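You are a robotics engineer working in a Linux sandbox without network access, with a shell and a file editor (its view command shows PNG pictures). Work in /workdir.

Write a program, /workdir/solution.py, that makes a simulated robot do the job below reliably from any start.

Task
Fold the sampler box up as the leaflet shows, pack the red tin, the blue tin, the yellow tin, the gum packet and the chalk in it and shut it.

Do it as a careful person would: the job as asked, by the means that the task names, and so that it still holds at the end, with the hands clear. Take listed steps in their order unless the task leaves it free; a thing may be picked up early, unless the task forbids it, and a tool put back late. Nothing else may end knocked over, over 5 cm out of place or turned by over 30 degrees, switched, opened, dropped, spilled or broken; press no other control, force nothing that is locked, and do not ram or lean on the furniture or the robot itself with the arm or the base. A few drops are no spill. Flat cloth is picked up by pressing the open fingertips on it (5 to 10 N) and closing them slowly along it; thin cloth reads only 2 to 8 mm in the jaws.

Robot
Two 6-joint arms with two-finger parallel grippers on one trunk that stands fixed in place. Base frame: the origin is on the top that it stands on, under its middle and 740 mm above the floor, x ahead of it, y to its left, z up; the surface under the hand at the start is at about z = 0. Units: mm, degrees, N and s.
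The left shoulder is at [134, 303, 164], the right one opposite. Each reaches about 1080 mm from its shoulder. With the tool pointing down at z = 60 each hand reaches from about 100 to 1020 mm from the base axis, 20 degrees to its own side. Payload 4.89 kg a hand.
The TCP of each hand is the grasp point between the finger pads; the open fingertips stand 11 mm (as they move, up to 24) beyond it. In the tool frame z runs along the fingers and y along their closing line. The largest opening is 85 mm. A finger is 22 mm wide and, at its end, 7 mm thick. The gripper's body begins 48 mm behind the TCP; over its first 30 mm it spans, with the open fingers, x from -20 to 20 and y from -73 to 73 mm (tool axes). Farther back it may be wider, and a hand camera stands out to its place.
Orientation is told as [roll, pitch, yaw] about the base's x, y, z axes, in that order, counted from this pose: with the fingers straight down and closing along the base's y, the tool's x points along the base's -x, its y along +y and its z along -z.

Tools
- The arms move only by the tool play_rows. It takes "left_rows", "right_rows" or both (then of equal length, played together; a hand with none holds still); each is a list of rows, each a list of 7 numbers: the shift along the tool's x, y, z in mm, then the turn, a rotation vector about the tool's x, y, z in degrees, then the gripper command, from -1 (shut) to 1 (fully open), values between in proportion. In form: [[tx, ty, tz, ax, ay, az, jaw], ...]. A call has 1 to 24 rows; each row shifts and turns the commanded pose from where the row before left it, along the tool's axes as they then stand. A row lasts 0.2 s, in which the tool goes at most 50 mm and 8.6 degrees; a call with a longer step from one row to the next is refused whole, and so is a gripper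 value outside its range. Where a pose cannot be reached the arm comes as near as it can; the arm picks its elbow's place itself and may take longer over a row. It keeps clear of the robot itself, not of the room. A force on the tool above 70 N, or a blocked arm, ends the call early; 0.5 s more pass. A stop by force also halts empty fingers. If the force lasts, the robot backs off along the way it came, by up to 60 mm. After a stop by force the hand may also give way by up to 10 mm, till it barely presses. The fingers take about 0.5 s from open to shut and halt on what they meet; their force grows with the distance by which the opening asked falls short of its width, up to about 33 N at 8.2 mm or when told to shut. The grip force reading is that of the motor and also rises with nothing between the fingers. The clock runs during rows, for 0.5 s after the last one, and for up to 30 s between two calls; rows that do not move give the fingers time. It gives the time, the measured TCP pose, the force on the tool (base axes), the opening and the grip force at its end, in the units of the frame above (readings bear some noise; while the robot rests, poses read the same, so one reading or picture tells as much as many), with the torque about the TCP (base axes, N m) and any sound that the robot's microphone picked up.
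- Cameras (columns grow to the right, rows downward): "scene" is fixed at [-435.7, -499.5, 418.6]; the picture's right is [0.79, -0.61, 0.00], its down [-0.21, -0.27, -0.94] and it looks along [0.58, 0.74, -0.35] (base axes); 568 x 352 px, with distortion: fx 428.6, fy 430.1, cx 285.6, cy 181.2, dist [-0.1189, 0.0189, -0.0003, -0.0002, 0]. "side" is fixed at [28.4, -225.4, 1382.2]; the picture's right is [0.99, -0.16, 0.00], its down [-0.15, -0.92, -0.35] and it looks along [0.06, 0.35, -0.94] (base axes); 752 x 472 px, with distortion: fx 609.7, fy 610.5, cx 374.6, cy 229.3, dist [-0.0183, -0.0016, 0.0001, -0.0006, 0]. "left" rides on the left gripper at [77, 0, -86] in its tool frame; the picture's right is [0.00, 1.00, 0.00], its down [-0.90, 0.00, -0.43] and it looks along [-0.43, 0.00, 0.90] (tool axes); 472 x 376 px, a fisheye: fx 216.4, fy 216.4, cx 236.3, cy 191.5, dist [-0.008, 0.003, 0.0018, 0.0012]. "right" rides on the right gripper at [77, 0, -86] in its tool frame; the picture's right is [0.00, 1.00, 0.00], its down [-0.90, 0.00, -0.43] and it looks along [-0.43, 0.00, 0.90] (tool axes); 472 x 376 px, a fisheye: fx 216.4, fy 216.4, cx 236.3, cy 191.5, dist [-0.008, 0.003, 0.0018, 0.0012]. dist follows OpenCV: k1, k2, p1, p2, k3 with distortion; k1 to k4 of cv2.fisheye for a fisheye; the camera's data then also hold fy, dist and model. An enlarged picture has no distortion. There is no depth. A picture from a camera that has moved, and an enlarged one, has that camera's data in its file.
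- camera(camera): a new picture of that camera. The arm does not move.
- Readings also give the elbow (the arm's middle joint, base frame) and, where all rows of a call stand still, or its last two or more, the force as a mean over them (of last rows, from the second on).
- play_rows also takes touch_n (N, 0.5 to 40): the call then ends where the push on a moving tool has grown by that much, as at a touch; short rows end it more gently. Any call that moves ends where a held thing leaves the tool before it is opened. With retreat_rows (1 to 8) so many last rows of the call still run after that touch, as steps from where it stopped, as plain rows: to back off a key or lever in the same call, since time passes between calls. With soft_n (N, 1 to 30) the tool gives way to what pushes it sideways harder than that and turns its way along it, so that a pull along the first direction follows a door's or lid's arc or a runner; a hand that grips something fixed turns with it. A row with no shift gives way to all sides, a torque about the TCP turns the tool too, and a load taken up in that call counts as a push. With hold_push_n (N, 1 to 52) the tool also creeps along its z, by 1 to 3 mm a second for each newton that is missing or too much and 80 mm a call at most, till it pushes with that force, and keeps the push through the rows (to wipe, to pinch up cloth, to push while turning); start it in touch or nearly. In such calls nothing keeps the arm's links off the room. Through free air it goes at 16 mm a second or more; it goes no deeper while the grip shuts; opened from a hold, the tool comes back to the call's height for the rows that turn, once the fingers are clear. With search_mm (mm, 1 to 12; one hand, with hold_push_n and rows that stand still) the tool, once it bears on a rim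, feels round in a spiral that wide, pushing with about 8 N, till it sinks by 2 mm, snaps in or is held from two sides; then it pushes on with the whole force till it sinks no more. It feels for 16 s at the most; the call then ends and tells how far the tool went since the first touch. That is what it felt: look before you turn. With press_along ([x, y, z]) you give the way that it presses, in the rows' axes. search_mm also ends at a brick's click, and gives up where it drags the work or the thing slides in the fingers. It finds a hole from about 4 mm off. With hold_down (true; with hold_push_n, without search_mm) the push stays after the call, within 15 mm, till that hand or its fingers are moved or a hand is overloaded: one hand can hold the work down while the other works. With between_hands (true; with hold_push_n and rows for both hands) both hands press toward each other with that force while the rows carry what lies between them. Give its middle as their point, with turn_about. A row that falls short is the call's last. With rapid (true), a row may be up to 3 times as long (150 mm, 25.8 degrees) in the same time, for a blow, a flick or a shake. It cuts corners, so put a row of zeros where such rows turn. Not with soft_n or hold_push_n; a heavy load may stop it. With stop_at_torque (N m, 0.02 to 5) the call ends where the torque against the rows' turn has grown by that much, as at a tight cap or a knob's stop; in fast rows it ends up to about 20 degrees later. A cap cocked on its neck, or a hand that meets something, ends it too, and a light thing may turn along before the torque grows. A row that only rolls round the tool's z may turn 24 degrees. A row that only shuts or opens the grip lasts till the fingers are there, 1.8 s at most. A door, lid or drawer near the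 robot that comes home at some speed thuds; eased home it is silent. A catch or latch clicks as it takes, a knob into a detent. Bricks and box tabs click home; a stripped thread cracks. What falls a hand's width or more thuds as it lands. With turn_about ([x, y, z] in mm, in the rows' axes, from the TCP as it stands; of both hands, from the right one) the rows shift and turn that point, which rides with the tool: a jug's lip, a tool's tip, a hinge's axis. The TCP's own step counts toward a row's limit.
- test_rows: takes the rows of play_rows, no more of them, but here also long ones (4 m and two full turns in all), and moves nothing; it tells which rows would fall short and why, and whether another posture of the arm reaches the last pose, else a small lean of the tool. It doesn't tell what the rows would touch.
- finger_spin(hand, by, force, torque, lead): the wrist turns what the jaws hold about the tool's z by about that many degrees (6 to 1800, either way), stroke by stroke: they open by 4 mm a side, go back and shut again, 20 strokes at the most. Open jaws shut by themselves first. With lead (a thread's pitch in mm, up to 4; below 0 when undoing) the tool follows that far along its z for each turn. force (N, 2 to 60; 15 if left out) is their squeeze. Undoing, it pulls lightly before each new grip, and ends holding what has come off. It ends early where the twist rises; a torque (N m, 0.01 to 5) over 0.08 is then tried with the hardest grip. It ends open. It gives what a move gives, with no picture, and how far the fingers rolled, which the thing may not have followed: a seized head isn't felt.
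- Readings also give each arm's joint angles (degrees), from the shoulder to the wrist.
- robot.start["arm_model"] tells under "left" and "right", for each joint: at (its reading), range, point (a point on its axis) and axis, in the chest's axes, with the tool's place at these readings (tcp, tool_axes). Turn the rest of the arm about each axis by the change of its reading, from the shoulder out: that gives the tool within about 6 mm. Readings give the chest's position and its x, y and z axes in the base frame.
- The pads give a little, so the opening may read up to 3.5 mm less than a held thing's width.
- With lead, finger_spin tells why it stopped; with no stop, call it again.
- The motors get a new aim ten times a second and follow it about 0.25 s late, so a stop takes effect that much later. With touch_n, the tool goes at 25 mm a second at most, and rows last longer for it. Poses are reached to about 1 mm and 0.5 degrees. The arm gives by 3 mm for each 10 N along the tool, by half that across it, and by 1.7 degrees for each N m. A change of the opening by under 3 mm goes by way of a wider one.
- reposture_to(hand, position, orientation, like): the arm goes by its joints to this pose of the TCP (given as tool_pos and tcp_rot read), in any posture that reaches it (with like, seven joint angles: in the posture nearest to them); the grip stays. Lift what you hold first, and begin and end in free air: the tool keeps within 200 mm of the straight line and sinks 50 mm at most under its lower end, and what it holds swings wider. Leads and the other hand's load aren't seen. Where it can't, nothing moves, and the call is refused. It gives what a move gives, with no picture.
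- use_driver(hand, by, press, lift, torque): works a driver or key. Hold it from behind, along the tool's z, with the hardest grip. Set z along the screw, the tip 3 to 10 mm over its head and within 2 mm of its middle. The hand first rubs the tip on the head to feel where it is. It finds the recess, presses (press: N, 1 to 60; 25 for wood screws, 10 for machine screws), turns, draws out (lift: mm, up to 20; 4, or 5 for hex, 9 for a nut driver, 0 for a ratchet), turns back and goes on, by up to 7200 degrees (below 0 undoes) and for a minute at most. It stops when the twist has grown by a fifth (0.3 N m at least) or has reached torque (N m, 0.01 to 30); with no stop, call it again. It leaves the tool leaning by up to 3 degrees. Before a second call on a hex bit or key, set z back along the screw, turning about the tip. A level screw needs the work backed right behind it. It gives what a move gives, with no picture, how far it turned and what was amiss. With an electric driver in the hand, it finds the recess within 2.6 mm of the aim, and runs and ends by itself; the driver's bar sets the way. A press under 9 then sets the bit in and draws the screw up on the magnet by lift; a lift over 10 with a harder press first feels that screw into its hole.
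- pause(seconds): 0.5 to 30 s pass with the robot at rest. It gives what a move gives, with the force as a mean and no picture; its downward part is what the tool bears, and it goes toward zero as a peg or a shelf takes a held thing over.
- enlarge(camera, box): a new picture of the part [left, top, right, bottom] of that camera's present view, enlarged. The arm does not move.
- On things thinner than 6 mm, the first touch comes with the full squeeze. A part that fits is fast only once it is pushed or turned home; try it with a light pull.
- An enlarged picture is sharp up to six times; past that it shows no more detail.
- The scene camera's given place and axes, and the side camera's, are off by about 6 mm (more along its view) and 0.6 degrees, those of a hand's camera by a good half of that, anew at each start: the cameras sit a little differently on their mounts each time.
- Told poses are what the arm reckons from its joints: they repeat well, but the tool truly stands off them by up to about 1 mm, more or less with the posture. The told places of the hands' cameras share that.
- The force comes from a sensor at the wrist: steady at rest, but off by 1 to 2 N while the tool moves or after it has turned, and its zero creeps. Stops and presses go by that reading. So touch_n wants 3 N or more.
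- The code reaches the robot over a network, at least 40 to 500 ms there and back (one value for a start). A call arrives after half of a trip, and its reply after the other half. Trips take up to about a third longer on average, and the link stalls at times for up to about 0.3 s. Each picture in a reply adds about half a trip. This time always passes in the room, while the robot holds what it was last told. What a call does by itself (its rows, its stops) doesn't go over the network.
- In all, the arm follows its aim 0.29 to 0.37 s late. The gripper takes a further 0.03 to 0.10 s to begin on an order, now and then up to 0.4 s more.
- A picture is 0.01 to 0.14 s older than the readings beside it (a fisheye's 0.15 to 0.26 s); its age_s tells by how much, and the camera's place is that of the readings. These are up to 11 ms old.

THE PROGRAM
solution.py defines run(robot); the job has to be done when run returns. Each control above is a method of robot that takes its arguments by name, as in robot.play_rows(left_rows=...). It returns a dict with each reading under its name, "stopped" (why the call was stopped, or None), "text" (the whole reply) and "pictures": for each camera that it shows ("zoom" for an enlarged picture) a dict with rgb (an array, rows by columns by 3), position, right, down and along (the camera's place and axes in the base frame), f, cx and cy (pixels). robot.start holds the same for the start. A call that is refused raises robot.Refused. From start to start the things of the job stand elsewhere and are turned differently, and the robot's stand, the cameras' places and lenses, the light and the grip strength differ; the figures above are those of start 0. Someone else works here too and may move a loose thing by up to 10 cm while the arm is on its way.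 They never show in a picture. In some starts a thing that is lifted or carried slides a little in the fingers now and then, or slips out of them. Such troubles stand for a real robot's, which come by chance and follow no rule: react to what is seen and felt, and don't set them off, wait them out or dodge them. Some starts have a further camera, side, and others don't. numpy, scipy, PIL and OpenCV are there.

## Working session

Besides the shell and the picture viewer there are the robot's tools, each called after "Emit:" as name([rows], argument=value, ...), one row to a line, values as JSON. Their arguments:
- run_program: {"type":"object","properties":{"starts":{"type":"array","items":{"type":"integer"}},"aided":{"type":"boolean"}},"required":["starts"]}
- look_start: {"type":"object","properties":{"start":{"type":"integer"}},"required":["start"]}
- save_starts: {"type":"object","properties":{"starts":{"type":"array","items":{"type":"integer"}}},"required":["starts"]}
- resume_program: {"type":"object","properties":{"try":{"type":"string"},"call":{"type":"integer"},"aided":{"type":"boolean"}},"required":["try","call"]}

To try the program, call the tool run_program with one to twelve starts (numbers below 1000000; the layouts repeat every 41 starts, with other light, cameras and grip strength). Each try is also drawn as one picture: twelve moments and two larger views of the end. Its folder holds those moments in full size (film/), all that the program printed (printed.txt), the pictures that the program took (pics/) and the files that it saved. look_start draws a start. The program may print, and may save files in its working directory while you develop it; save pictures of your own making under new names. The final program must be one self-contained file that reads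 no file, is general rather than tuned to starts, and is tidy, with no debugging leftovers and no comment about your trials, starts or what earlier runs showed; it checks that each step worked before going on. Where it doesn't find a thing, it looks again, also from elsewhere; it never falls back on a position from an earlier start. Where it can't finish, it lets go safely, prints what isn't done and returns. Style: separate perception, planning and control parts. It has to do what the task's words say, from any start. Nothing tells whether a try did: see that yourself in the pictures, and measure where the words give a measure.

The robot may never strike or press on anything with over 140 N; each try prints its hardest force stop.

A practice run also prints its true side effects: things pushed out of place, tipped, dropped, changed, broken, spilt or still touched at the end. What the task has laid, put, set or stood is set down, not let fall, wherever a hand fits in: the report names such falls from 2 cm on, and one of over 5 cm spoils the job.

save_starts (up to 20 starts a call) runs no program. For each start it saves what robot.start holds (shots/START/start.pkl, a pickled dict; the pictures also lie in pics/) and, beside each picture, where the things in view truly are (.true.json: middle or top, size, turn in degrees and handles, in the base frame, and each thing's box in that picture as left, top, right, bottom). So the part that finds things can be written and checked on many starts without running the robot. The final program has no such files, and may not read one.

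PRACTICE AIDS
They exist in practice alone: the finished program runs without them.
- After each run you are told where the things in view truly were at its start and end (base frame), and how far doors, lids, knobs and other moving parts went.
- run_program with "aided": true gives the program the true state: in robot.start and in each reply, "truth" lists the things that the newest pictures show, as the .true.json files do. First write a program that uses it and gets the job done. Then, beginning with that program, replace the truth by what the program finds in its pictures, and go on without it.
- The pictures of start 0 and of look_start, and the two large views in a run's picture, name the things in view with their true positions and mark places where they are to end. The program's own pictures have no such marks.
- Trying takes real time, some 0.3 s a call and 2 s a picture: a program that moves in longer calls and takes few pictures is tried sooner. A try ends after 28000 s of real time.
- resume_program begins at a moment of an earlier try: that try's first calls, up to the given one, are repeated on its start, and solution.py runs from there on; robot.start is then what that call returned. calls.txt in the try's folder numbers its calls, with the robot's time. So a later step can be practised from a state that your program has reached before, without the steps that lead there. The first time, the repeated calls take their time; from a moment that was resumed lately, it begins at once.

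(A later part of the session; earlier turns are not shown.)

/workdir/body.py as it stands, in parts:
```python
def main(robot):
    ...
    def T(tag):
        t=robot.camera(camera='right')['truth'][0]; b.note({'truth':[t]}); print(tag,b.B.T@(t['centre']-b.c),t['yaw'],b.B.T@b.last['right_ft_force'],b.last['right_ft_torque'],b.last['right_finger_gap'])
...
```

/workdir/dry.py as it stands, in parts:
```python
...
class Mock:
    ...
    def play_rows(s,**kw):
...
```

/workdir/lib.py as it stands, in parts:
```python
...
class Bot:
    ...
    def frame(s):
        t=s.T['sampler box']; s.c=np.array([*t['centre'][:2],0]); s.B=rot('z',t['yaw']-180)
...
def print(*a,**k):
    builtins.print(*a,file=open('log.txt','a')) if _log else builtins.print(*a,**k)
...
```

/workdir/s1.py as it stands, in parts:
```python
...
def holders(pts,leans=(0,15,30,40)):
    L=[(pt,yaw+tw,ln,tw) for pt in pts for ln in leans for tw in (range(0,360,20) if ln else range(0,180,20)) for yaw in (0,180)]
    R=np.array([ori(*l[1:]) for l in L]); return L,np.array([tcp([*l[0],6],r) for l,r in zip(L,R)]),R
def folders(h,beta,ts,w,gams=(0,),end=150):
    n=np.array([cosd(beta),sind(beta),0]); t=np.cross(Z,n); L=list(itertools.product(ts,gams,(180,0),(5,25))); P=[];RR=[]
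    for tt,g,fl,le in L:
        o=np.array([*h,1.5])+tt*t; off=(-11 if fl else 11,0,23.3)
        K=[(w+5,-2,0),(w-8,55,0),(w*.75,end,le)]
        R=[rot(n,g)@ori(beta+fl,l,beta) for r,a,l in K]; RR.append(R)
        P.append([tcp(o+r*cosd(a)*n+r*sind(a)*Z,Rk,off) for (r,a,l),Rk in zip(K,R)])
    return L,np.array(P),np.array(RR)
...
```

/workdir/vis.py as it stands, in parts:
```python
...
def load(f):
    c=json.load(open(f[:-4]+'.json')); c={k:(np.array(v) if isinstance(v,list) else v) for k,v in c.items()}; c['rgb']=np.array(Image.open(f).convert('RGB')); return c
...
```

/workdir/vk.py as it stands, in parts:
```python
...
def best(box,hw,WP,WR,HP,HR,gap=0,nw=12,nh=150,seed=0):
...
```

```bash
cd /workdir && cat > s2.py <<'E'
from s1 import *
ops=[('+wing',folders((77.4,-215),0,(-30,0,30),37.6,(-20,0,20),165),holders([(u,v) for u in (10,-20,-50) for v in (-105,-150,-180)])),
('-wing',folders((-77.4,-215),180,(-30,0,30),37.6,(-20,0,20),165),holders([(-u,v) for u in (10,-20,-50) for v in (-105,-150,-180)])),
('flap',folders((0,-283),-90,(-40,0,40),38,(0,),165),holders([(u,v) for u in (40,0,-40) for v in (-170,-200)])),
('front',folders((0,82),90,(0,),100,(0,),90),holders([(u,v) for u in (30,0,-30) for v in (0,-30)],(0,15,30)))]
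for name,(WL,WP,WR),(HL,HP,HR) in ops:
  for hw in ('left','right'):
    if (name,hw) in(('flap','right'),('front','left')): continue
    for yaw in (-60,-75,-90,-105):
        out=[]
        for cx in ((30,70,110) if name!='front' else (-20,0,20)):
            out.append(' '.join('%4d'%best((cx,cy,yaw),hw,WP,WR,HP,HR,nw=5,nh=80)[0] for cy in (150,175,200,225,250)))
        print(name,hw,'%4d'%yaw,' | '.join(out),flush=True)
E
time python3 s2.py
```

```text
+wing left  -60  -33  -22  -32  -25   -5 |  -30  -32  -32  -34  -14 |  -36  -44  -40  -30  -17
+wing left  -75  -17   -3    2   18   30 |  -17  -28  -18    2   20 |  -23  -30  -28   -5   10
+wing left  -90   31   40   53   55   57 |    7   23   41   49   52 |   -1   13   34   56   57
+wing left -105   62   65   56   55   44 |   65   56   50   46   44 |   59   56   55   46   47
+wing right  -60   15    9   -7  -20  -12 |    4  -19  -20  -30  -14 |    4  -19  -34  -30  -17
+wing right  -75   18    2   -9  -14  -14 |    2   -6  -19  -24  -25 |  -14  -26  -28   -7    2
+wing right  -90   16    6   -2  -11  -19 |  -17  -15  -25  -33  -29 |  -25  -24  -27  -23  -26
+wing right -105   -9  -16  -23  -18    2 |  -31  -35  -27   -4    7 |  -44  -31  -18    1   12
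-wing left  -60   41   51   60   65   56 |   45   57   56   65   65 |   45   59   63   65   65
-wing left  -75   64   63   64   64   62 |   59   65   65   65   68 |   64   65   65   65   66
-wing left  -90   65   65   62   59   59 |   65   65   65   65   56 |   61   54   48   44   42
-wing left -105   65   60   47   43   30 |   34   33   33   35   28 |   -2   -4   -3    0    4
-wing right  -60   11    2  -25  -24  -13 |    3    9   -1  -10  -22 |   -8    3    9   -6  -26
-wing right  -75  -20  -17  -13   -3   -3 |   -3  -23  -18  -21  -19 |  -32  -15   -8  -19  -20
-wing right  -90    4   12    0   -4   -6 |    0    4    2  -14  -19 |  -10  -10  -15  -25  -31
-wing right -105   30   12    0   -6  -21 |    7   -2  -15   -5  -20 |   -8  -26  -34  -56  -15
flap left  -60    6   16   27   35   43 |    0   14   23   36   46 |   -4    5   23   36   53
flap left  -75   24   39   40   54   39 |   25   41   54   38   41 |   37   54   55   56   50
flap left  -90   44   44   45   54   48 |   42   45   55   48   50 |   49   45   54   47   48
flap left -105   52   53   48   44   48 |   56   56   51   45   53 |   47   54   51   50   41
front right  -60   42   21    1  -19  -43 |   49   33   10  -12  -33 |   51   41   19   -1  -21
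front right  -75   57   56   40   18   -5 |   55   55   46   23    1 |   56   56   53   33   12
front right  -90   61   58   57   52   28 |   59   60   55   55   37 |   55   55   55   55   48
front right -105   61   62   62   58   53 |   60   59   57   57   56 |   56   59   55   56   49
real	0m14.491s
user	0m13.053s
sys	0m1.628s
```

```bash
mkdir -p /workdir/src && cd /workdir/src && cat > a_geom.py <<'E'
"""Fold the sampler box, pack the five things in it and shut it.

Parts: geometry, perception, planning, control, and the job that joins them.
Lengths are in mm, angles in degrees, forces in N.
"""
import heapq
import itertools
from collections import namedtuple

import cv2
import numpy as np
from scipy import ndimage, optimize
from scipy.spatial.transform import Rotation

# ----------------------------------------------------------------------------
# Geometry
# ----------------------------------------------------------------------------

X, Y, Z = np.eye(3)
HANDS = ("left", "right")
OTHER = {"left": "right", "right": "left"}
FINGERS_DOWN = np.diag([-1.0, 1.0, -1.0])
WIDEST = 85.0
HALF_FINGER = 11.0

# A TCP place, the tool's axes as columns, and the opening of the jaws.
Pose = namedtuple("Pose", "p R gap")


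class Trouble(Exception):
    """A step cannot be done, or did not work."""


def sin(a):
    return np.sin(np.radians(a))


def cos(a):
    return np.cos(np.radians(a))


def dot(a, b):
    return (a * b).sum(-1)


def wrap(a, period=360):
    return (a + period / 2) % period - period / 2


def bearing(a):
    return np.array([cos(a), sin(a), 0.0])


def turn(axis, angle):
    return cv2.Rodrigues(np.asarray(axis, float) * np.radians(angle))[0]


def tool_axes(yaw, lean=0, toward=0):
    """Fingers down and turned by yaw, then the wrist leant toward a bearing."""
    return turn(bearing(toward + 90), lean) @ turn(Z, yaw) @ FINGERS_DOWN


def tip_reach(gap):
    """How far the fingertips stand beyond the TCP at this opening."""
    return np.sqrt(57.5 ** 2 - (gap / 2 - 5.7) ** 2) - 33.9


def tip_at(point, axes, gap=0, x=0, y=0):
    """The pose that puts the point (x, y) of the fingertips' plane on `point`."""
    return Pose(np.asarray(point, float) - axes @ [x, y, tip_reach(gap)], axes, gap)


def shifted(pose, by):
    return pose._replace(p=pose.p + by)


class Place(namedtuple("Place", "x y yaw")):
    """A frame on the table."""

    def along(self, direction):
        return np.asarray(direction, float) @ turn(Z, self.yaw).T

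    def point(self, local):
        return self.along(local) + [self.x, self.y, 0]

    def local(self, point):
        return (np.asarray(point, float) - [self.x, self.y, 0]) @ turn(Z, self.yaw)

    def pose(self, local):
        return Pose(self.point(local.p), turn(Z, self.yaw) @ local.R, local.gap)


E
cat > c_plan.py <<'E'
# ----------------------------------------------------------------------------
# Planning: the arms as capsules, and ways through free air
# ----------------------------------------------------------------------------

SHOULDER = {"left": np.array([60.0, 420, 164]), "right": np.array([60.0, -420, 164])}
MIRROR = {"left": -1, "right": 1}
JOINT_RANGE = np.array([[-170, 170], [-95, 112], [2, 159], [-66, 273], [15, 165], [-175, 175]])
MM_PER_DEGREE = np.array([3, 3, 7, 3, 3, 2])
# Foot, shoulder, upper arm, elbow, forearm, three wrist links, knuckles, two fingers, camera.
LINK_RADIUS = np.array([85, 85, 80, 55, 38, 40, 40, 40, 18, 13, 13, 20.0])
MAST = np.array([[[0, 0, 0], [0, 0, 40]], [[-85, 0, 85], [45, 0, 85]], [[0, 0, 90], [-220, 0, 1000]]], float)
MAST_RADIUS = np.array([52, 27, 21.0])
TABLE_EDGE = -105
STANDBY = {"left": tip_at([-170, 230, 190], tool_axes(0, 20, 180)), "right": tip_at([260, 60, 230], tool_axes(90))}


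def stack(poses):
    return Pose(*(np.array(part, float) for part in zip(*poses)))


def joints(hand, pose):
    """Inverse kinematics (elbow up) of one pose or of a stack of poses."""
    side, z = MIRROR[hand], pose.R[..., 2]
    wrist = pose.p - 242 * z - SHOULDER[hand]
    swing = np.arctan2(wrist[..., 1], wrist[..., 0])
    swing = swing - side * np.arcsin(np.minimum(134 / np.hypot(wrist[..., 0], wrist[..., 1]), 1))
    out = np.stack([np.cos(swing), np.sin(swing), 0 * swing], -1)
    pitch = np.arctan2(dot(z, out), z[..., 2]) - np.pi / 2
    stub = out * np.sin(pitch)[..., None] + Z * np.cos(pitch)[..., None]
    far, high = dot(wrist - 100 * stub, out), (wrist - 100 * stub)[..., 2]
    elbow = np.arccos(np.clip((far ** 2 + high ** 2 - 425 ** 2 - 392 ** 2) / (2 * 425 * 392), -1, 1))
    lift = np.arctan2(far, high) - np.arctan2(392 * np.sin(elbow), 425 + 392 * np.cos(elbow))
    bend = np.arccos(np.clip(side * dot(z, np.cross(Z, out)), -1, 1))
    roll = side * np.arctan2(dot(pose.R[..., 0], np.cross(stub, z)), -dot(pose.R[..., 0], stub))
    q = wrap(np.degrees(np.stack([side * swing, lift, elbow, lift + elbow + np.pi / 2 - pitch, bend, roll], -1)))
    q[..., 3] = wrap(q[..., 3] - 103) + 103
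    return q


def links(hand, q, gap=0):
    """Forward kinematics: the tool's pose and the end points of the links' capsules."""
    side, origin = MIRROR[hand], SHOULDER[hand]
    swing, lift, elbow, nod, bend, roll = np.radians(np.moveaxis(q, -1, 0))[..., None]
    out = X * np.cos(swing) + side * Y * np.sin(swing)
    across = side * np.cross(Z, out)
    upper, fore, stub, ahead = (out * np.sin(a) + Z * np.cos(a) for a in
                                (lift, lift + elbow, lift + elbow - nod + np.pi / 2, lift + elbow - nod + np.pi))
    shoulder, knee = origin + 138 * across, origin + 7 * across + 425 * upper
    wrist1 = knee + 392 * fore
    wrist2 = wrist1 + 127 * across
    wrist3 = wrist2 + 100 * stub
    z = across * np.cos(bend) + ahead * np.sin(bend)
    x = np.cross(stub, z) * np.sin(side * roll) - stub * np.cos(roll)
    y = np.cross(z, x)
    tcp, half = wrist3 + 242 * z, np.asarray(gap)[..., None] / 2
    ends = [(origin - 130 * Z + 0 * x, origin + 20 * Z + 0 * x), (shoulder - 100 * across, shoulder + 20 * across),
            (shoulder, shoulder + 400 * upper), (knee + 20 * across, knee + 140 * across), (knee + 10 * fore, wrist1),
            (wrist1 - 20 * across, wrist1 + 120 * across), (wrist2 - 20 * stub, wrist3), (wrist3 - 20 * z, tcp - 100 * z),
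            (tcp - (48 + 0.15 * half) * y - 66 * z, tcp + (48 + 0.15 * half) * y - 66 * z),
            (tcp + (half + 14) * y - 24 * z, tcp + (half + 3) * y + 12 * z),
            (tcp - (half + 14) * y - 24 * z, tcp - (half + 3) * y + 12 * z),
            (tcp + 40 * x - 115 * z, tcp + 82 * x - 98 * z)]
    return Pose(tcp, np.stack([x, y, z], -1), gap), np.stack([np.stack(pair, -2) for pair in ends], -3)


def least_gap(first, first_radius, second, second_radius):
    """The least distance between two sets of capsules."""
    a, b = first[..., :, None, 0, :], second[..., None, :, 0, :]
    u, v, w = first[..., :, None, 1, :] - a, second[..., None, :, 1, :] - b, a - b
    uu, uv, vv, uw, vw = dot(u, u), dot(u, v), dot(v, v), dot(u, w), dot(v, w)
    s = np.clip((uv * vw - vv * uw) / (uu * vv - uv * uv + 1e-6), 0, 1)
    t = np.clip((uv * s + vw) / vv, 0, 1)
    s = np.clip((uv * t - uw) / uu, 0, 1)
    apart = np.linalg.norm(w + s[..., None] * u - t[..., None] * v, axis=-1)
    return (apart - first_radius[:, None] - second_radius).min((-1, -2))


def between_arms(first, second):
    return least_gap(first, LINK_RADIUS, second, LINK_RADIUS)


def leeway(hand, q, gap=0):
    """How far one arm is from its joints' ends, itself, the mast, the table and the leaflet; and its capsules."""
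    body, r = links(hand, q, gap)[1], LINK_RADIUS
    x, y, z = np.moveaxis(body, -1, 0)
    bulk = [5, 6, 7, 8, 11]
    margins = [
        (np.minimum(q - JOINT_RANGE[:, 0], JOINT_RANGE[:, 1] - q) * MM_PER_DEGREE).min(-1),
        least_gap(body[..., :3, :, :], r[:3], body[..., 5:, :, :], r[5:]),
        least_gap(body[..., 4:5, :, :], r[4:5], body[..., 8:, :, :], r[8:]),
        least_gap(body[..., 2:, :, :], r[2:], MAST, MAST_RADIUS),
        (np.maximum(z, TABLE_EDGE - x).min(-1) - r)[..., bulk].min(-1),
        (np.maximum(0.82 * (345 + 0.7 * z - x), z - 265).min(-1) - r).min(-1),
    ]
    return np.min(margins, 0), body


def free_way(hand, start, goal, other, floor, hurdles=None):
    """Poses that take a hand from start to goal above `floor` and clear of everything, or None."""
    other_body = links(OTHER[hand], joints(OTHER[hand], other), other.gap)[1]
    gap = max(start.gap, goal.gap)

    def room(q):
        margin, body = leeway(hand, q, gap)
        margin = np.minimum(margin, between_arms(body, other_body))
        over_work = (body[..., 1] > -110) & (body[..., 1] < 480)
        height = (body[..., 2] - np.where(over_work, floor, 170)).min(-1) - LINK_RADIUS
        margin = np.minimum(margin, height[..., 4:].min(-1) + 15)
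        if hurdles is not None:
            margin = np.minimum(margin, least_gap(body[..., 4:, :, :], LINK_RADIUS[4:], hurdles, np.zeros(len(hurdles))))
        return margin

    ends = joints(hand, stack([start, goal]))
    at_ends = room(ends)
    if between_arms(links(hand, ends[1], goal.gap)[1], other_body) < 3:
        return None

    def passable(q):
        near = np.abs(q[:, None] - ends).max(-1)
        return room(q) >= np.minimum(20, (at_ends - 4 + 0.4 * near).min(-1))

    def line(a, b, stride):
        return np.linspace(a, b, int(np.abs(b - a).max() / stride) + 2)

    chance = np.random.RandomState(0)
    for count in (0, 40, 160):
        spread = np.array([25, 15, 20, 25, 25, 30]) * chance.uniform(0.1, 0.6 + count / 100, (count, 1))
        vias = ends[0] + chance.rand(count, 1) * (ends[1] - ends[0]) + chance.randn(count, 6) * spread
        nodes = np.vstack([ends, vias[passable(vias)]]) if count else ends
        length = np.linalg.norm((nodes[:, None] - nodes) * [2, 2, 2, 1, 1, 0.7], axis=-1)
        queue, reached = [(0, 0, [0])], set()
        while queue:
            _, gone, way = heapq.heappop(queue)
            if way[-1] in reached or (len(way) > 1 and not passable(line(*nodes[way[-2:]], 2.5)).all()):
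                continue
            if way[-1] == 1:
                q = np.vstack([line(nodes[a], nodes[b], 0.5)[1:] for a, b in zip(way, way[1:])])
                return thinned(start, links(hand, q, goal.gap)[0]) + [goal]
            reached.add(way[-1])
            for node in set(range(len(nodes))) - reached:
                farther = gone + length[way[-1], node]
                heapq.heappush(queue, (farther + 1.5 * length[node, 1], farther, way + [node]))
    return None


def thinned(start, dense):
    """Of a dense stack of poses, those that lie about one row apart."""
    kept = [start]
    for p, axes in zip(dense.p, dense.R):
        if np.linalg.norm(p - kept[-1].p) > 34 or np.trace(kept[-1].R.T @ axes) < 1 + 2 * cos(6.8):
            kept.append(Pose(p, axes, dense.gap))
    return kept[1:]


def roomiest(place, hand, strokes, holds=None):
    """Choose among strokes of one hand, and holds of the other, given in the box's frame.

    Earlier ones are preferred while they have ample room. Gives the room and the indices.
    """
    ample = 35
    work = stack([stack([s[i] for i in np.linspace(0, len(s) - 1, 7).astype(int)]) for s in strokes])
    work_room, work_body = leeway(hand, joints(hand, place.pose(work)), work.gap)
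    work_room = np.minimum(work_room.min(1), ample)
    if holds is None:
        return work_room.max(), work_room.argmax(), None
    hold = stack([stack(h) for h in holds])
    hold_room, hold_body = leeway(OTHER[hand], joints(OTHER[hand], place.pose(hold)), hold.gap)
    hold_room = np.minimum(hold_room.min(1), ample)
    shortlist = np.argsort(-hold_room, kind="stable")[:200]
    best = (-np.inf, 0, 0)
    for i in np.argsort(-work_room, kind="stable")[:12]:
        if work_room[i] <= best[0]:
            break
        room = between_arms(work_body[i][:, None], hold_body[shortlist, -1][None]).min(0)
        room = np.minimum(np.minimum(room, hold_room[shortlist]), work_room[i])
        if room.max() > best[0]:
            best = (room.max(), i, shortlist[room.argmax()])
    return best


E
cat > d_ctrl.py <<'E'
# ----------------------------------------------------------------------------
# Control
# ----------------------------------------------------------------------------

class Arms:
    """Moves the hands along poses in the base frame and keeps track of what they were told."""

    def __init__(self, robot):
        self.robot = robot
        self.reading = robot.start
        self.aim = {hand: self.measured(hand) for hand in HANDS}
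        self.tare = {hand: np.zeros(3) for hand in HANDS}
        self.floor = 65
        self.hurdles = None

    def measured(self, hand):
        axes = Rotation.from_euler("xyz", self.reading[hand + "_tcp_rot"], degrees=True).as_matrix() @ FINGERS_DOWN
        return Pose(np.array(self.reading[hand + "_tool_pos"], float), axes,
                    min(self.reading[hand + "_finger_gap"], WIDEST))

    def force(self, hand):
        return np.array(self.reading[hand + "_ft_force"]) - self.tare[hand]

    def rebase(self, hand):
        self.aim[hand] = self.measured(hand)._replace(gap=self.aim[hand].gap)

    def rows(self, hand, poses, step, swing):
        """Yield (row, the pose after it, the number of poses done) along the poses."""
        here = self.aim[hand]
        for done, goal in enumerate(poses):
            spin = Rotation.from_matrix(here.R.T @ goal.R).as_rotvec(degrees=True)
            count = int(max(np.linalg.norm(goal.p - here.p) / step, np.linalg.norm(spin) / swing)) + 1
            shift, opening = (goal.p - here.p) / count, (goal.gap - here.gap) / count
            for i in range(count):
                row = [*(here.R.T @ shift), *(spin / count), np.clip(2 * (here.gap + opening) / WIDEST - 1, -1, 1)]
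                here = Pose(here.p + shift, here.R @ turn(spin / count, 1), here.gap + opening)
                yield [float(value) for value in row], here, done + (i == count - 1)

    def follow(self, hand, poses, step=46, swing=8.4):
        """Go through the poses, `step` mm and `swing` degrees a row at the most."""
        poses = list(poses)
        while poses:
            rows, passed, done = zip(*itertools.islice(self.rows(hand, poses, step, swing), 24))
            self.reading = self.robot.play_rows(**{hand + "_rows": list(rows)})
            stopped = self.reading["stopped"]
            if not stopped:
                self.aim[hand], poses = passed[-1], poses[done[-1]:]
                if np.linalg.norm(self.measured(hand).p - self.aim[hand].p) > 25:
                    self.rebase(hand)
                    raise Trouble("the %s hand did not get to its aim" % hand)
                continue
            self.rebase(hand)
            if "left the tool" not in stopped:
                raise Trouble("the %s hand was stopped: %s" % (hand, stopped))
            poses = poses[done[np.argmin([np.linalg.norm(pose.p - self.aim[hand].p) for pose in passed])]:]

    def settle(self, hand, pose):
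        """In free air, take out what is left between the told pose and the reached one, and zero the force."""
        for _ in range(3):
            if np.linalg.norm(self.measured(hand).p - pose.p) < 0.4:
                break
            self.rebase(hand)
            self.follow(hand, [pose])
        self.reading = self.robot.pause(seconds=0.5)
        self.tare[hand] = np.array(self.reading[hand + "_ft_force"])

    def shift(self, hand, by, step=46):
        self.follow(hand, [shifted(self.aim[hand], by)], step)

    def jaws(self, hand, gap):
        self.follow(hand, [self.aim[hand]._replace(gap=gap)] * 2)

    def wait(self, seconds):
        self.reading = self.robot.pause(seconds=seconds)

    def press(self, hand, direction, newtons, reach):
        """Advance until the hand pushes with that force. Tells whether it did within `reach`."""
        gone = 0
        while gone < reach:
            missing = newtons + self.force(hand) @ direction
            if missing < 0.15 * newtons:
                return True
            stride = np.clip(missing / 4.5, 0.7, 7)
            self.shift(hand, direction * stride, 3)
            gone += stride
        return False

    def bring(self, **goals):
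        """Take one hand or both through free air; a hand that is in the way steps aside."""
        plans = [[(hand, goals[hand]) for hand in order] for order in itertools.permutations(goals)]
        for hand in HANDS:
            plans.append([(hand, STANDBY[hand]._replace(gap=self.aim[hand].gap))]
                         + [(h, goals[h]) for h in (OTHER[hand], hand) if h in goals])
        if len(goals) == 1:
            plans = plans[:1]
        for plan in plans:
            at, ways = dict(self.aim), []
            for hand, goal in plan:
                ways.append(free_way(hand, at[hand], goal, at[OTHER[hand]], self.floor, self.hurdles))
                if ways[-1] is None:
                    break
                at[hand] = goal
            else:
                for (hand, _), way in zip(plan, ways):
                    self.rebase(hand)
                    self.follow(hand, way)
                return
        raise Trouble("no free way for the hands")


E
cat > dbg.py <<'E'

# ---- debugging harness
import builtins, time
np.set_printoptions(suppress=True,precision=1,linewidth=200)
LOG=[]
def log(*a):
    if LOG: builtins.print(*a,file=open('log.txt','a'))
    else: builtins.print(*a)
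class Spy:
    def __init__(s,r): s.r=r; s.start=r.start; s.Refused=r.Refused; s.T={}; s.n=0; s.items=[]; s.note(r.start)
    def note(s,r):
        s.seen={}
        for t in r.get('truth',[]):
            s.T[t['name'].replace('sampler box ','')]=t
            if t['name'].startswith('sampler') and 'inside' not in t['name']: s.seen[t['name'][12:]]=t.get('now',(t.get('centre'),wrap(t.get('yaw',0)-180),t.get('tilt')))
    def __getattr__(s,k):
        def f(**kw):
            r=getattr(s.r,k)(**kw); s.n+=1; s.last=r
            if k in('camera','enlarge'): s.note(r)
            elif k=='play_rows':
                extra=[l for l in r['text'].split('\n') if l and not l.startswith(('left_','right_','chest','clock','left joints','right joints'))]
                if extra: log('   !!',s.n,[e[:200] for e in extra])
            return r
        return f
    def truth(s,tag='',cams=('right','left')):
        seen={}
        for c in cams: s.camera(camera=c); seen.update(s.seen)
        log('T',s.n,tag,{''.join(w[0] for w in k.split()) if ' ' in k else k:v for k,v in sorted(seen.items()) if k=='' or abs(v)>.9})
    def place(s):
        t=s.T['sampler box']; return Place(*t['centre'][:2],wrap(t['yaw']-180))
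    def zoom(s,cam,pt,half=150):
        c=s.camera(camera=cam)['pictures'][cam] if cam not in CAMS else CAMS[cam]; CAMS[cam]=c
        d=np.array(pt,float)-c['position']; z=d@c['along']
        u=c['cx']+c['f']*(d@c['right'])/z; v=c['cy']+c['f']*(d@c['down'])/z; k=c['f']*half/z
        s.enlarge(camera=cam,box=[int(max(0,u-k)),int(max(0,v-k*.63)),int(u+k),int(v+k*.63)])
CAMS={}
def say(arms,h,place,tag=''):
    m=arms.measured(h); B=turn(Z,place.yaw)
    log('  ',arms.robot.n,tag,h[0],'tip',place.local(m.p+m.R[:,2]*tip_reach(m.gap)),'err',(m.p-arms.aim[h].p)@B,'F',arms.force(h)@B,'gap',m.gap)
def run(robot):
    LOG.append(1); CAMS.update(robot.start.get('pictures',{}))
    try: main(Spy(robot))
    except Exception:
        import traceback; log(traceback.format_exc()[-900:])
E
cd .. && cat > t.py <<'E'
import time
src=''.join(open(f'src/{n}.py').read() for n in('a_geom','c_plan','d_ctrl')); exec(src)
np.set_printoptions(suppress=True,precision=1)
L=Pose(np.array([461.3,515.2,331.5]),tool_axes(0),85);R=Pose(np.array([384.3,57.5,282.6]),tool_axes(0),85)
for h,P in(('left',L),('right',R),*STANDBY.items()):
    q=joints(h,P);print(q,links(h,q)[0].p-P.p,np.abs(links(h,q)[0].R-P.R).max(),leeway(h,q)[0])
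t=time.time();w=free_way('right',R,STANDBY['right'],L,65);print(len(w),time.time()-t)
t=time.time();w=free_way('left',L,STANDBY['left'],STANDBY['right'],65);print(w and len(w),time.time()-t)
if w:
  for p in w: print(p.p,joints('left',p))
E
python3 t.py
```

```text
[-32.3 -13.9 104.3  90.5  90.  -32.3] [ 0. -0.  0.] 2.7215432225531626e-16 75.02699999999997
[42.4 10.  88.5 98.5 90.  42.4] [0. 0. 0.] 1.2778998567148598e-16 110.09840000000014
[128.3 -17.3 123.4  93.4 105.6 130. ] [ 0.  0. -0.] 9.90071046326226e-16 89.92545805690884
[ 52.4   2.9 100.8 103.7  90.  -37.6] [0. 0. 0.] 8.385480273797732e-16 109.0110134652823
13 0.0073773860931396484
25 0.04568052291870117
[454.8 481.6 328.8] [-28.  -15.3 105.6  89.7  90.7 -27.3]
[444.5 446.5 325.7] [-23.3 -16.8 107.   88.9  91.6 -21.8]
[431.4 413.5 322.4] [-18.5 -18.3 108.4  88.1  92.4 -16.3]
[415.5 383.  318.8] [-13.8 -19.9 109.7  87.3  93.2 -10.8]
[395.7 352.6 314.7] [ -8.6 -21.6 111.2  86.4  94.1  -4.8]
[373.4 325.4 310.3] [ -3.4 -23.2 112.8  85.5  95.    1.2]
[349.3 301.7 305.7] [  1.8 -24.9 114.3  84.6  95.8   7.2]
[321.5 280.  300.5] [  7.4 -26.7 115.9  83.7  96.8  13.7]
[292.6 262.5 295. ] [ 13.  -28.5 117.5  82.7  97.8  20.2]
[260.9 248.3 288.7] [ 19.  -30.5 119.3  81.7  98.8  27.2]
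[226.8 238.3 281.7] [ 25.5 -32.6 121.2  80.6  99.9  34.6]
[200.8 215.7 276. ] [ 34.2 -31.9 121.7  81.3 100.5  43. ]
[173.7 192.9 270.7] [ 43.2 -30.5 121.8  82.4 101.   51.3]
[144.5 174.7 265.5] [ 51.6 -29.2 122.   83.5 101.5  59.2]
[112.3 160.4 260.2] [ 60.1 -27.8 122.1  84.6 101.9  67. ]
[ 79.7 150.9 255. ] [ 68.1 -26.6 122.3  85.6 102.3  74.3]
[ 45.3 145.7 249.7] [ 76.  -25.4 122.4  86.7 102.8  81.7]
[  9.7 145.  244.3] [ 84.  -24.2 122.6  87.7 103.2  89.1]
[-24.1 148.7 239.1] [ 91.5 -23.  122.7  88.6 103.6  96. ]
[-57.7 156.8 233.8] [ 98.9 -21.8 122.8  89.6 104.  102.9]
[-90.7 169.2 228.4] [106.4 -20.7 123.   90.5 104.4 109.8]
[-122.4  186.   222.8] [113.9 -19.5 123.1  91.5 104.8 116.7]
[-150.4  205.4  217.6] [120.8 -18.5 123.2  92.4 105.2 123.1]
[-176.2  228.2  212.3] [127.8 -17.4 123.4  93.3 105.5 129.6]
[-178.   230.   211.9] [128.3 -17.3 123.4  93.4 105.6 130. ]
```

```bash
cd /workdir/src && cat > c_strokes.py <<'E'
# ----------------------------------------------------------------------------
# Planning: the strokes that fold the card, in the box's frame
# ----------------------------------------------------------------------------

HOVER = 75


class Crease(namedtuple("Crease", "u v out width")):
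    """A crease that lies on the table: its middle, the bearing of its panel and that panel's width."""

    def point(self, radius, angle, along=0, under=0):
        """A point at `radius` from the crease, `under` behind the middle of the panel raised by `angle`."""
        out = bearing(self.out)
        return (np.array([self.u, self.v, 1.5]) + along * bearing(self.out + 90)
                + (radius * cos(angle) + under * sin(angle)) * out + (radius * sin(angle) - under * cos(angle)) * Z)


def holds_at(points, leans=(0, 15, 30, 40)):
    """Ways to press on the card with the shut fingers: each a pose above it and one in touch."""
    holds = []
    for lean, point, toward, flip in itertools.product(leans, points, range(0, 360, 20), (0, 180)):
        if flip == 0 or lean == 15:
            touch = tip_at([*point, 3], tool_axes(toward + flip, lean, toward), x=bool(lean) * -cos(flip) * HALF_FINGER)
            holds.append([shifted(touch, HOVER * Z), touch])
    return holds


def lifting_strokes(crease, end, places, tilts=(0,)):
    """The side of the shut fingers bears on a panel's edge, takes it up and pushes it on to the angle `end`."""
    strokes = []
    for tilt, along, flip in itertools.product(tilts, places, (180, 0)):
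        axes = turn(bearing(crease.out), tilt) @ tool_axes(crease.out + flip)
        points = [crease.point(crease.width + 8, 0, along) + HOVER * Z]
        for angle in np.linspace(0, end, int(end * crease.width / 230) + 2):
            bite = np.interp(angle, [0, 20, 55, 80], [4, 7, 8, 11])
            points.append(crease.point(crease.width - bite, angle, along, np.interp(angle, [0, 60], [2.5, 1.5])))
        strokes.append([tip_at(point, axes, x=cos(flip) * HALF_FINGER) for point in points])
    return strokes


def ear_strokes(side, end, angle):
    """An upright finger sweeps an ear round its crease and back."""
    strokes = []
    for yaw in range(0, 360, 30):
        axes, poses = tool_axes(yaw), []
        for a in np.linspace(-30, angle, 19):
            along, face = np.array([-side * sin(a), end * cos(a), 0]), np.array([side * cos(a), end * sin(a), 0])
            half = np.abs(face @ axes) @ [HALF_FINGER, 12, 0]
            poses.append(tip_at([side * 81.3, end * 78.3, 22] + 38 * along + (1.5 + half) * face, axes))
        strokes.append([shifted(poses[0], 53 * Z)] + poses)
    return strokes


E
cat > e_job.py <<'E'
class Job:
    def __init__(self, robot):
        self.robot=robot
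        self.arms = Arms(robot)
        self.holder=None
        self.place=None
    def look(self,tag=''):
        self.robot.truth(tag); self.place=self.robot.place()
    def release(self):
        if self.holder:
            self.arms.shift(self.holder,12*Z,4); self.arms.shift(self.holder,72*Z); self.holder=None
    def set_up(self, hand, strokes, holds, newtons):
        arms=self.arms; place=self.place
        room,i,j=roomiest(place,hand,strokes,holds); log('room',round(room),i,j)
        stroke=[place.pose(p) for p in strokes[i]]; above,touch=[place.pose(p) for p in holds[j]]
        self.release()
        h=OTHER[hand]
        arms.bring(**{h:above,hand:stroke[0]})
        near=shifted(touch,6*Z); arms.follow(h,[near]); arms.settle(h,near)
        arms.press(h,-Z,newtons,30); self.holder=h; say(arms,h,place,'hold')
        return stroke
    def lift(self,hand,crease,stroke):
        arms=self.arms; out=self.place.along(bearing(crease.out))
        beside=shifted(stroke[1],11*out); near=shifted(beside,7*Z)
        arms.follow(hand,[near]); arms.settle(hand,near)
        arms.follow(hand,[shifted(beside,.5*Z)],4)
        arms.follow(hand,[stroke[1]],3); say(arms,hand,self.place,'bite')
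        arms.follow(hand,stroke[2:8],4); say(arms,hand,self.place,'up')
        arms.follow(hand,stroke[8:],5); say(arms,hand,self.place,'end')
    def fold_over(self,hand,crease,end,places,holds,tilts=(0,)):
        arms=self.arms
        stroke=self.set_up(hand,lifting_strokes(crease,end,places,tilts),holds,35)
        self.lift(hand,crease,stroke)
        arms.wait(5)
        back=stroke[:len(stroke)//2:-1]
        arms.follow(hand,back[::2],12)
        arms.shift(hand,8*self.place.along(bearing(crease.out))); arms.shift(hand,45*Z)
    def side(self,s):
        self.fold_over('right' if s>0 else 'left',Crease(81.3*s,0,90-90*s,47.7),148,(0,-45,45),holds_at([(s*u,v) for u in(10,-15) for v in(0,-55,55)]))
    def ear(self,s,e,angle):
        arms=self.arms; hand='right' if s>0 else 'left'
        stroke=self.set_up(hand,ear_strokes(s,e,angle),holds_at([(-s*20,-e*20),(0,-e*40),(-s*20,0)],(0,15,30)),20)
        arms.follow(hand,stroke[1:2]); arms.settle(hand,stroke[1])
        arms.follow(hand,stroke[2:],14); arms.wait(5); say(arms,hand,self.place,'ear')
        arms.follow(hand,stroke[:10:-1],14); arms.shift(hand,55*Z)
    def carry(self,hand,grips,goal):
        arms=self.arms; a=np.array(self.place); route=[Place(*p) for p in np.linspace(a,goal,15)]
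        strokes=[[self.place.pose(shifted(g,55*Z))]+[p.pose(g) for p in route] for g in grips]
        room,i,_=roomiest(Place(0,0,0),hand,strokes); log('carry room',room,i); s=strokes[i]
        self.release()
        arms.bring(**{OTHER[hand]:STANDBY[OTHER[hand]],hand:s[0]})
        arms.follow(hand,s[1:2]); arms.settle(hand,s[1]); arms.jaws(hand,0); say(arms,hand,self.place,'grip')
        arms.follow(hand,[p._replace(gap=0) for p in s[2:]],15,5); arms.jaws(hand,s[0].gap); arms.shift(hand,55*Z)
        self.place=Place(*goal)
E
cat > main.py <<'E'
def main(robot):
    j=Job(robot); j.place=robot.place(); arms=j.arms
    arms.bring(**STANDBY)
    j.side(1); j.look('side')
    grips=lambda s:[tip_at([s*81.3,v,24],tool_axes(y,l,90),30) for l in(0,15) for v in(0,45) for y in(90,-90)]
    j.carry('right',grips(1),(30,200,0)); j.look('moved')
    j.side(-1); j.look('side')
    for s,e in((1,1),(-1,1),(-1,-1),(1,-1)):
        j.ear(s,e,145); j.look('ear')
    j.carry('right',grips(1),(0,195,-90)); j.look('moved')
    robot.zoom('side',j.place.point([0,0,0]),250)
E
cd .. && cat > mk.sh <<'E'
#!/bin/sh
cd /workdir/src; cat a_geom.py $(ls b_*.py 2>/dev/null) c_plan.py c_strokes.py d_ctrl.py e_job.py dbg.py main.py > ../solution.py
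E
chmod +x mk.sh; cat > dry.py <<'E'
import sys,pickle,json,glob
exec(compile(open('solution.py').read(),'solution.py','exec'))
class Mock:
    Refused=Exception
    def __init__(s,n):
        s.start=pickle.load(open(f'shots/{n}/start.pkl','rb')); s.start['truth']=sum((json.load(open(f))['things'] for f in glob.glob(f'shots/{n}/pics/*.true.json')),[])
        s.d=dict(s.start); s.n=0; s.rows=0
    def play_rows(s,**kw):
        d=s.d; w=(99,); s.n+=1
        for i in range(len(kw.get('left_rows') or kw.get('right_rows'))):
            C={}; s.rows+=1
            for h in HANDS:
                p=np.array(d[h+'_tool_pos']);R=Rotation.from_euler('xyz',d[h+'_tcp_rot'],degrees=True).as_matrix()@FINGERS_DOWN
                if h+'_rows' in kw:
                    r=kw[h+'_rows'][i]; assert np.linalg.norm(r[:3])<=50 and np.linalg.norm(r[3:6])<=8.6
                    p=p+R@r[:3]; R=R@Rotation.from_rotvec(r[3:6],degrees=True).as_matrix(); d[h+'_finger_gap']=(r[6]+1)*42.5
                d[h+'_tool_pos']=p; d[h+'_tcp_rot']=Rotation.from_matrix(R@FINGERS_DOWN).as_euler('xyz',degrees=True)
                low=p[2]+R[2,2]*tip_reach(d[h+'_finger_gap'])-11*abs(R[2,0]); d[h+'_ft_force']=np.array([0,0,3.5*max(0,3-low)])
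                m,C[h]=leeway(h,joints(h,Pose(p,R,0)),d[h+'_finger_gap']); w=min(w,(round(m),h))
            w=min(w,(round(between_arms(*C.values())),'both'))
        if w[0]<8: print('TIGHT',s.n,w)
        d['text']='';d['stopped']=None; return dict(d)
    def __getattr__(s,k): return lambda **kw: dict(s.d)
Job.look=lambda s,*a:None
say=lambda *a:None; Spy.truth=lambda *a,**k:None
m=Mock(int(sys.argv[1])); sp=Spy(m)
if len(sys.argv)>2: Spy.place=lambda s:Place(*map(float,sys.argv[2:5]))
t=time.time(); main(sp); print('calls',m.n,'rows',m.rows,'cpu',time.time()-t)
E
./mk.sh; python3 dry.py 0
```

```text
room 35 2 533
carry room 35.0 0
room 25 4 394
room -49 5 171Traceback (most recent call last):
  File "/workdir/dry.py", line 28, in <module>
    t=time.time(); main(sp); print('calls',m.n,'rows',m.rows,'cpu',time.time()-t)
                   ~~~~^^^^
  File "solution.py", line 542, in main
    j.ear(s,e,145); j.look('ear')
    ~~~~~^^^^^^^^^
  File "solution.py", line 477, in ear
    stroke=self.set_up(hand,ear_strokes(s,e,angle),holds_at([(-s*20,-e*20),(0,-e*40),(-s*20,0)],(0,15,30)),20)
  File "solution.py", line 453, in set_up
    arms.bring(**{h:above,hand:stroke[0]})
    ~~~~~~~~~~^^^^^^^^^^^^^^^^^^^^^^^^^^^^
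  File "solution.py", line 433, in bring
    raise Trouble("no free way for the hands")
Trouble: no free way for the hands
```

```bash
cd /workdir && cat > t.py <<'E'
src=''.join(open(f'src/{n}.py').read() for n in('a_geom','c_plan','c_strokes','d_ctrl')); exec(src)
for s,e in((1,1),(-1,1),(-1,-1),(1,-1)):
  S=ear_strokes(s,e,145);H=holds_at([(-s*20,-e*20),(-s*40,-e*45),(s*30,-e*45),(-s*40,e*20)],(0,15,30))
  for yaw in (0,-20,-45,-70,-90):
    out=[]
    for cx in (0,40):
        o=[]
        for cy in (160,190,220):
            r=max((roomiest(Place(cx,cy,yaw),h,S,H)[0],h[0]) for h in HANDS); o.append('%4d%s'%r)
        out.append(' '.join(o))
    print(s,e,'%4d'%yaw,' | '.join(out),flush=True)
E
time python3 t.py
```

```text
1 1    0  -39r  -40r  -43r |  -29r  -29r  -32r
1 1  -20   -7r  -14r  -16r |   -3r   -4r   -6r
1 1  -45   21r   16r    9r |   28r   24r   17r
1 1  -70   25r   35r   25r |   35r   35r   27r
1 1  -90   12r   19r   26r |   35r   34r   26r
-1 1    0  -24l  -29l  -60r |  -29l  -48r  -59r
-1 1  -20  -50l  -63r  -65r |  -57r  -58r  -69r
-1 1  -45  -59r  -59r  -69r |  -61r  -62r  -76r
-1 1  -70  -27r  -35r  -64r |  -23r  -29r  -51r
-1 1  -90  -12r  -18r  -24r |   10r   -8r  -16r
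-1 -1    0  -14l   13l   23l |  -20l    9l   17l
-1 -1  -20   22l   34l   27l |   12l   35l   15l
-1 -1  -45   35l   31l   11l |   35l   18l   -2l
-1 -1  -70   29l    9l   -8l |   16l   -4l  -21l
-1 -1  -90    0l  -11l  -23l |  -17l  -26l  -50l
1 -1    0    4r    0r    4r |   25r   29r   25r
1 -1  -20  -30r  -21r  -22r |   -5r    8r    7r
1 -1  -45  -54l  -29l   -7l |  -42r  -17l    2l
1 -1  -70  -41l  -11l   15l |  -40l  -13l   16l
1 -1  -90    1l   26l   31l |  -12l   17l   21l
real	0m55.528s
user	0m47.040s
sys	0m8.661s
```

```bash
cd /workdir && python3 - <<'E'
import re
s=open('src/c_plan.py').read()
i=s.index('    shortlist = np.argsort'); 
s=s[:i]+'''    best, promise = (-np.inf, 0, 0), work_room.copy()
    for _ in range(10):
        i = promise.argmax()
        rivals = np.flatnonzero(hold_room > best[0])
        if work_room[i] <= best[0] or not len(rivals):
            break
        room = between_arms(work_body[i][:, None], hold_body[rivals, -1][None]).min(0)
        room = np.minimum(np.minimum(room, hold_room[rivals]), work_room[i])
        if room.max() > best[0]:
            best = (room.max(), i, rivals[room.argmax()])
            promise = np.minimum(work_room, between_arms(work_body, hold_body[best[2], -1]).min(1))
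        work_room[i] = -np.inf
        promise[work_room <= best[0]] = -np.inf
    return best


'''
open('src/c_plan.py','w').write(s)
s=open('src/c_strokes.py').read()
i=s.index('def ear_strokes')
s=s[:i]+'''def ear_strokes(side, end, angle):
    """The shut fingers sweep an ear round its upright crease."""
    strokes = []
    for lean, toward, flip in itertools.product((0, 15, 30), range(0, 360, 30), (0, 180)):
        if flip and lean != 15:
            continue
        axes, poses = tool_axes(toward + flip, lean, toward), []
        slant = 20 * sin(lean) / cos(lean) * bearing(toward)
        for a in np.linspace(-25, angle, 19):
            along, face = np.array([-side * sin(a), end * cos(a), 0]), np.array([side * cos(a), end * sin(a), 0])
            off = 1.5 + np.abs(face @ axes) @ [HALF_FINGER, 12, 0] + abs(slant @ face) / 2
            poses.append(tip_at([side * 81.3, end * 78.3, 26] + 36 * along + off * face - slant / 2, axes))
        strokes.append([shifted(poses[0], 50 * Z)] + poses)
    return strokes


'''
open('src/c_strokes.py','w').write(s)
E
sed -i 's/for yaw in (0,-20,-45,-70,-90)/for yaw in (0,-45,-70,-90,-105)/' t.py; time python3 t.py
```

```text
1 1    0   28r   -1r  -15r |   29r   12r   -3r
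1 1  -45   35r   35r   35r |   35r   35r   35r
1 1  -70   35r   35r   35r |   35r   35r   35r
1 1  -90   35r   35r   35r |   35r   35r   35r
1 1 -105    0r   21r   35r |   30r   35r   35r
-1 1    0   35l   35l   20l |   35l   19l   -7l
-1 1  -45   -4r  -30l  -47l |   -5r  -34r  -53r
-1 1  -70    7r  -10r  -40r |   19r    0r  -26r
-1 1  -90   35r   25r    1r |   35r   34r   20r
-1 1 -105   35r   35r   34r |   35r   35r   35r
-1 -1    0    9l   22l   26l |  -13l   11l   23l
-1 -1  -45   35l   35l   35l |   35l   35l   35l
-1 -1  -70   35l   35l   35l |   35l   35l   35l
-1 -1  -90   35l   35l   35l |   35l   35l   27l
-1 -1 -105   35l   35l   25l |   30l    8l   -9l
1 -1    0   10r   33r   35r |   35r   35r   35r
1 -1  -45  -50l  -26l    2l |  -41l  -16l    6l
1 -1  -70  -21r    6l   18l |  -25l   -3l   18l
1 -1  -90   12l   35l   35l |    7l   22l   33l
1 -1 -105   35l   35l   35l |   33l   35l   35l
real	0m46.599s
user	0m39.549s
sys	0m7.197s
```

```bash
cd /workdir && python3 - <<'E'
s=open('src/e_job.py').read()
s=s.replace("arms=self.arms; hand='right' if s>0 else 'left'\n        stroke=self.set_up(hand,ear_strokes(s,e,angle),holds_at([(-s*20,-e*20),(0,-e*40),(-s*20,0)],(0,15,30)),20)",
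"arms=self.arms; hand='right' if e>0 else 'left'\n        stroke=self.set_up(hand,ear_strokes(s,e,angle),holds_at([(-s*15,-e*15)],(0,15,30)),20)")
open('src/e_job.py','w').write(s)
E
cat > src/main.py <<'E'
def main(robot):
    j=Job(robot); j.place=robot.place(); arms=j.arms
    arms.bring(**STANDBY)
    j.side(1); j.look('side')
    grips=lambda s:[tip_at([s*81.3,v,24],tool_axes(y,l,90),30) for l in(0,15,30) for v in(0,45) for y in(90,-90)]
    j.carry('right',grips(1),(30,195,0)); j.look('moved')
    j.side(-1); j.look('side')
    j.carry('right',grips(1),(10,190,-100)); j.look('moved')
    for s,e in((1,1),(-1,1),(-1,-1),(1,-1)):
        j.ear(s,e,145); j.look('ear')
    j.release(); arms.bring(**STANDBY); j.look()
    robot.zoom('side',j.place.point([0,0,0]),250)
E
./mk.sh; python3 dry.py 0
```

```text
room 35 2 533
carry room 35.0 0
room 35 4 485
carry room 16.66892512813933 4
room 34 39 69
TIGHT 54 (7, 'both')
room 34 38 69
room 35 46 58
room 35 31 57
calls 103 rows 611 cpu 1.5624773502349854
```

Emit:
run_program(starts=[0], aided=true)

```text
start 0: the program ran to its end; ended at 182 s after 104 calls; force stops 1, the hardest at 70 N; side effects: sampler right front ear is still touched; sampler left side is still touched; picture: runs/017_start0/film.png
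truly, at the start (base frame, mm): sampler box middle [72.0, 183.0, 2.0], turned 174.0 degrees; tin middle [316.0, 402.0, 18.0], turned -114.0 degrees; sampler box inside top [71.0, 182.0, 3.0], turned 174.0 degrees; tin middle [306.0, 333.0, 18.0], turned -99.0 degrees; tin middle [295.0, 264.0, 18.0], turned -84.0 degrees; gum packet middle [284.0, 188.0, 18.0], turned -99.0 degrees; chalk middle [271.0, 105.0, 18.0], turned -99.0 degrees; leaflet middle [520.0, 219.0, 133.0], turned -99.0 degrees; order board middle [294.0, 254.0, 7.0], turned -99.0 degrees; sampler box left back ear middle [165.0, 67.0, 2.0], turned to 0.0 degrees (shut 90.0, open 0.0); sampler box left side middle [177.0, 172.0, 2.0], turned to 0.0 degrees (shut 90.0, open 0.0); sampler box left lid wing middle [144.0, -35.0, 2.0], turned to 0.0 degrees (shut 90.0, open 0.0); tube socket middle [359.0, -230.0, 21.0], turned -90.0 degrees; yoke middle [284.0, -222.0, 16.0], turned -90.0 degrees; empty paint tube middle [189.0, -198.0, 45.0], turned -90.0 degrees; sampler box left front ear middle [188.0, 279.0, 2.0], turned to -0.0 degrees (shut 90.0, open 0.0)
truly, at the end (base frame, mm): sampler box middle [-13.0, 224.0, 2.0], turned 92.0 degrees; tin middle [316.0, 402.0, 18.0], turned -114.0 degrees; sampler box inside top [-14.0, 223.0, 3.0], turned 92.0 degrees; tin middle [306.0, 333.0, 18.0], turned -99.0 degrees; tin middle [295.0, 264.0, 18.0], turned -84.0 degrees; gum packet middle [284.0, 188.0, 18.0], turned -99.0 degrees; chalk middle [271.0, 105.0, 18.0], turned -99.0 degrees; sampler box left front ear middle [97.0, 152.0, 25.0], turned to 6.1 degrees (shut 90.0, open 0.0); sampler box left side middle [-10.0, 146.0, 26.0], turned to 99.0 degrees (shut 90.0, open 0.0); sampler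 box right side middle [-15.0, 310.0, 25.0], turned to 78.6 degrees (shut 90.0, open 0.0); sampler box front wall middle [93.0, 227.0, 2.0], turned to -0.1 degrees (shut 90.0, open 0.0); sampler box wall top middle [120.0, 228.0, 2.0], turned to 0.9 degrees (shut 90.0, open 0.0); sampler box back wall middle [-118.0, 220.0, 1.0], turned to -1.4 degrees (shut 90.0, open 0.0); sampler box left back ear middle [-102.0, 121.0, 29.0], turned to -57.2 degrees (shut 90.0, open 0.0); sampler box inner wall middle [147.0, 229.0, 3.0], turned to 1.4 degrees (shut 90.0, open 0.0); sampler box right back ear middle [-121.0, 307.0, 25.0], turned to -0.6 degrees (shut 90.0, open 0.0)
truly, parts that move: sampler box left back ear turns from 90 (shut) to 0 (open) degrees: 0 at the start, -57.6 to 0 on the way, -57.2 at the end; sampler box left side turns from 90 (shut) to 0 (open) degrees: 0 at the start, 0 to 141 on the way, 99 at the end; sampler box left lid wing turns from 90 (shut) to 0 (open) degrees: 0 at the start, 0 to 0 on the way, -0 at the end; sampler box left front ear turns from 90 (shut) to 0 (open) degrees: -0 at the start, -13.4 to 6.1 on the way, 6.1 at the end; sampler box right side turns from 90 (shut) to 0 (open) degrees: 0 at the start, 0 to 138.8 on the way, 78.6 at the end; sampler box right front ear turns from 90 (shut) to 0 (open) degrees: -0 at the start, -127.8 to 0.2 on the way, -74.9 at the end; sampler box right back ear turns from 90 (shut) to 0 (open) degrees: 0 at the start, -8.8 to 0.1 on the way, -0.6 at the end; sampler box front wall turns from 90 (shut) to 0 (open) degrees: -0 at the start, -0.2 to 0.3 on the way, -0.1 at the end
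```

```bash
cd /workdir && cat > L.sh <<'E'
#!/bin/sh
d=$(ls -d /workdir/runs/* | tail -1); echo $d; cut -c1-${1:-200} $d/log.txt
E
chmod +x L.sh; ./L.sh
```

```text
/workdir/runs/017_start0
room 35 2 533
   13 hold l tip [-8.8 60.   9.8] err [-0.3 -0.7  8.7] F [ 0.4  8.4 32.9] gap 0.0
   20 bite r tip [139.9 -44.7   0.4] err [3.6 0.4 1.4] F [10.5 -1.2  4.5] gap 0.0
   21 up r tip [133.9 -46.6  18.5] err [ 4.7 -1.4 -0.6] F [14.4 -6.3  0.6] gap 0.0
   23 end r tip [ 63.  -44.3  25.7] err [0.9 0.6 3.5] F [ 4.9 -0.2  9.4] gap 0.0
T 29 side {'': ([69.0, 183.0, 2.0], -7.0, 0), 'ls': 82.6}
carry room 35.0 0
   39 grip r tip [81.7 -0.  23.9] err [ 0.5 -0.1  0.5] F [-0.1  0.4  1.7] gap 2.7
T 44 moved {'': ([30.0, 195.0, 2.0], 0.0, 0), 'ls': 82.6}
room 35 4 485
   55 hold r tip [-18.1  58.2   9.4] err [ 0.   0.2 12.1] F [-4.8 -8.1 33. ] gap 0.0
   62 bite l tip [-141.9  -45.4   -0.5] err [-5.4 -0.4  0.5] F [-23.4   0.4   1.9] gap 0.0
   63 up l tip [-131.1  -45.5   19.6] err [-2.1 -0.5  0.5] F [-10.4  -2.   -1.6] gap 0.0
   65 end l tip [-62.3 -45.7  25.4] err [-0.2 -0.7  3.2] F [-4.9  0.3  7. ] gap 0.0
T 71 side {'': ([34.0, 196.0, 2.0], 2.0, 0), 'ls': 81.9, 'rs': 81.2}
carry room 16.66892512813933 4
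   81 grip r tip [81.1 -0.5 23.7] err [-0.2 -0.2  0.2] F [ 0.8 -0.4  0.2] gap 2.7
T 87 moved {'': ([8.0, 190.0, 2.0], -100.0, 0), 'lbe': -57.6, 'lfe': -1.2, 'ls': 82.5, 'lid': -1.2, 'rs': 83.6}
room 32 39 69
   98 hold l tip [-19.9  -6.    8.4] err [-0.1  0.6  4.2] F [-5.6  0.2 18.3] gap 0.0
   !! 104 ['stops so far: 1, the hardest at 70 N', 'stopped in row 18 (left hand): the force on the tool passed its limit at 70 N (the readings are from after the stop); the commanded pose is now the 
Traceback (most recent call last):
  File "solution.py", line 538, in run
    try: main(Spy(robot))
         ~~~~^^^^^^^^^^^^
  File "solution.py", line 550, in main
    j.ear(s,e,145); j.look('ear')
    ~~~~~^^^^^^^^^
  File "solution.py", line 486, in ear
    arms.follow(hand,stroke[2:],14); arms.wait(5); say(arms,hand,self.place,'ear')
    ~~~~~~~~~~~^^^^^^^^^^^^^^^^^^^^
  File "solution.py", line 386, in follow
    raise Trouble("the %s hand was stopped: %s" % (hand, stopped))
<run_path>.Trouble: the right hand was stopped: stopped in row 18 (left hand): the force on the tool passed its limit at 70 N (the readings are from after the stop); the commanded pose is now the meas
```

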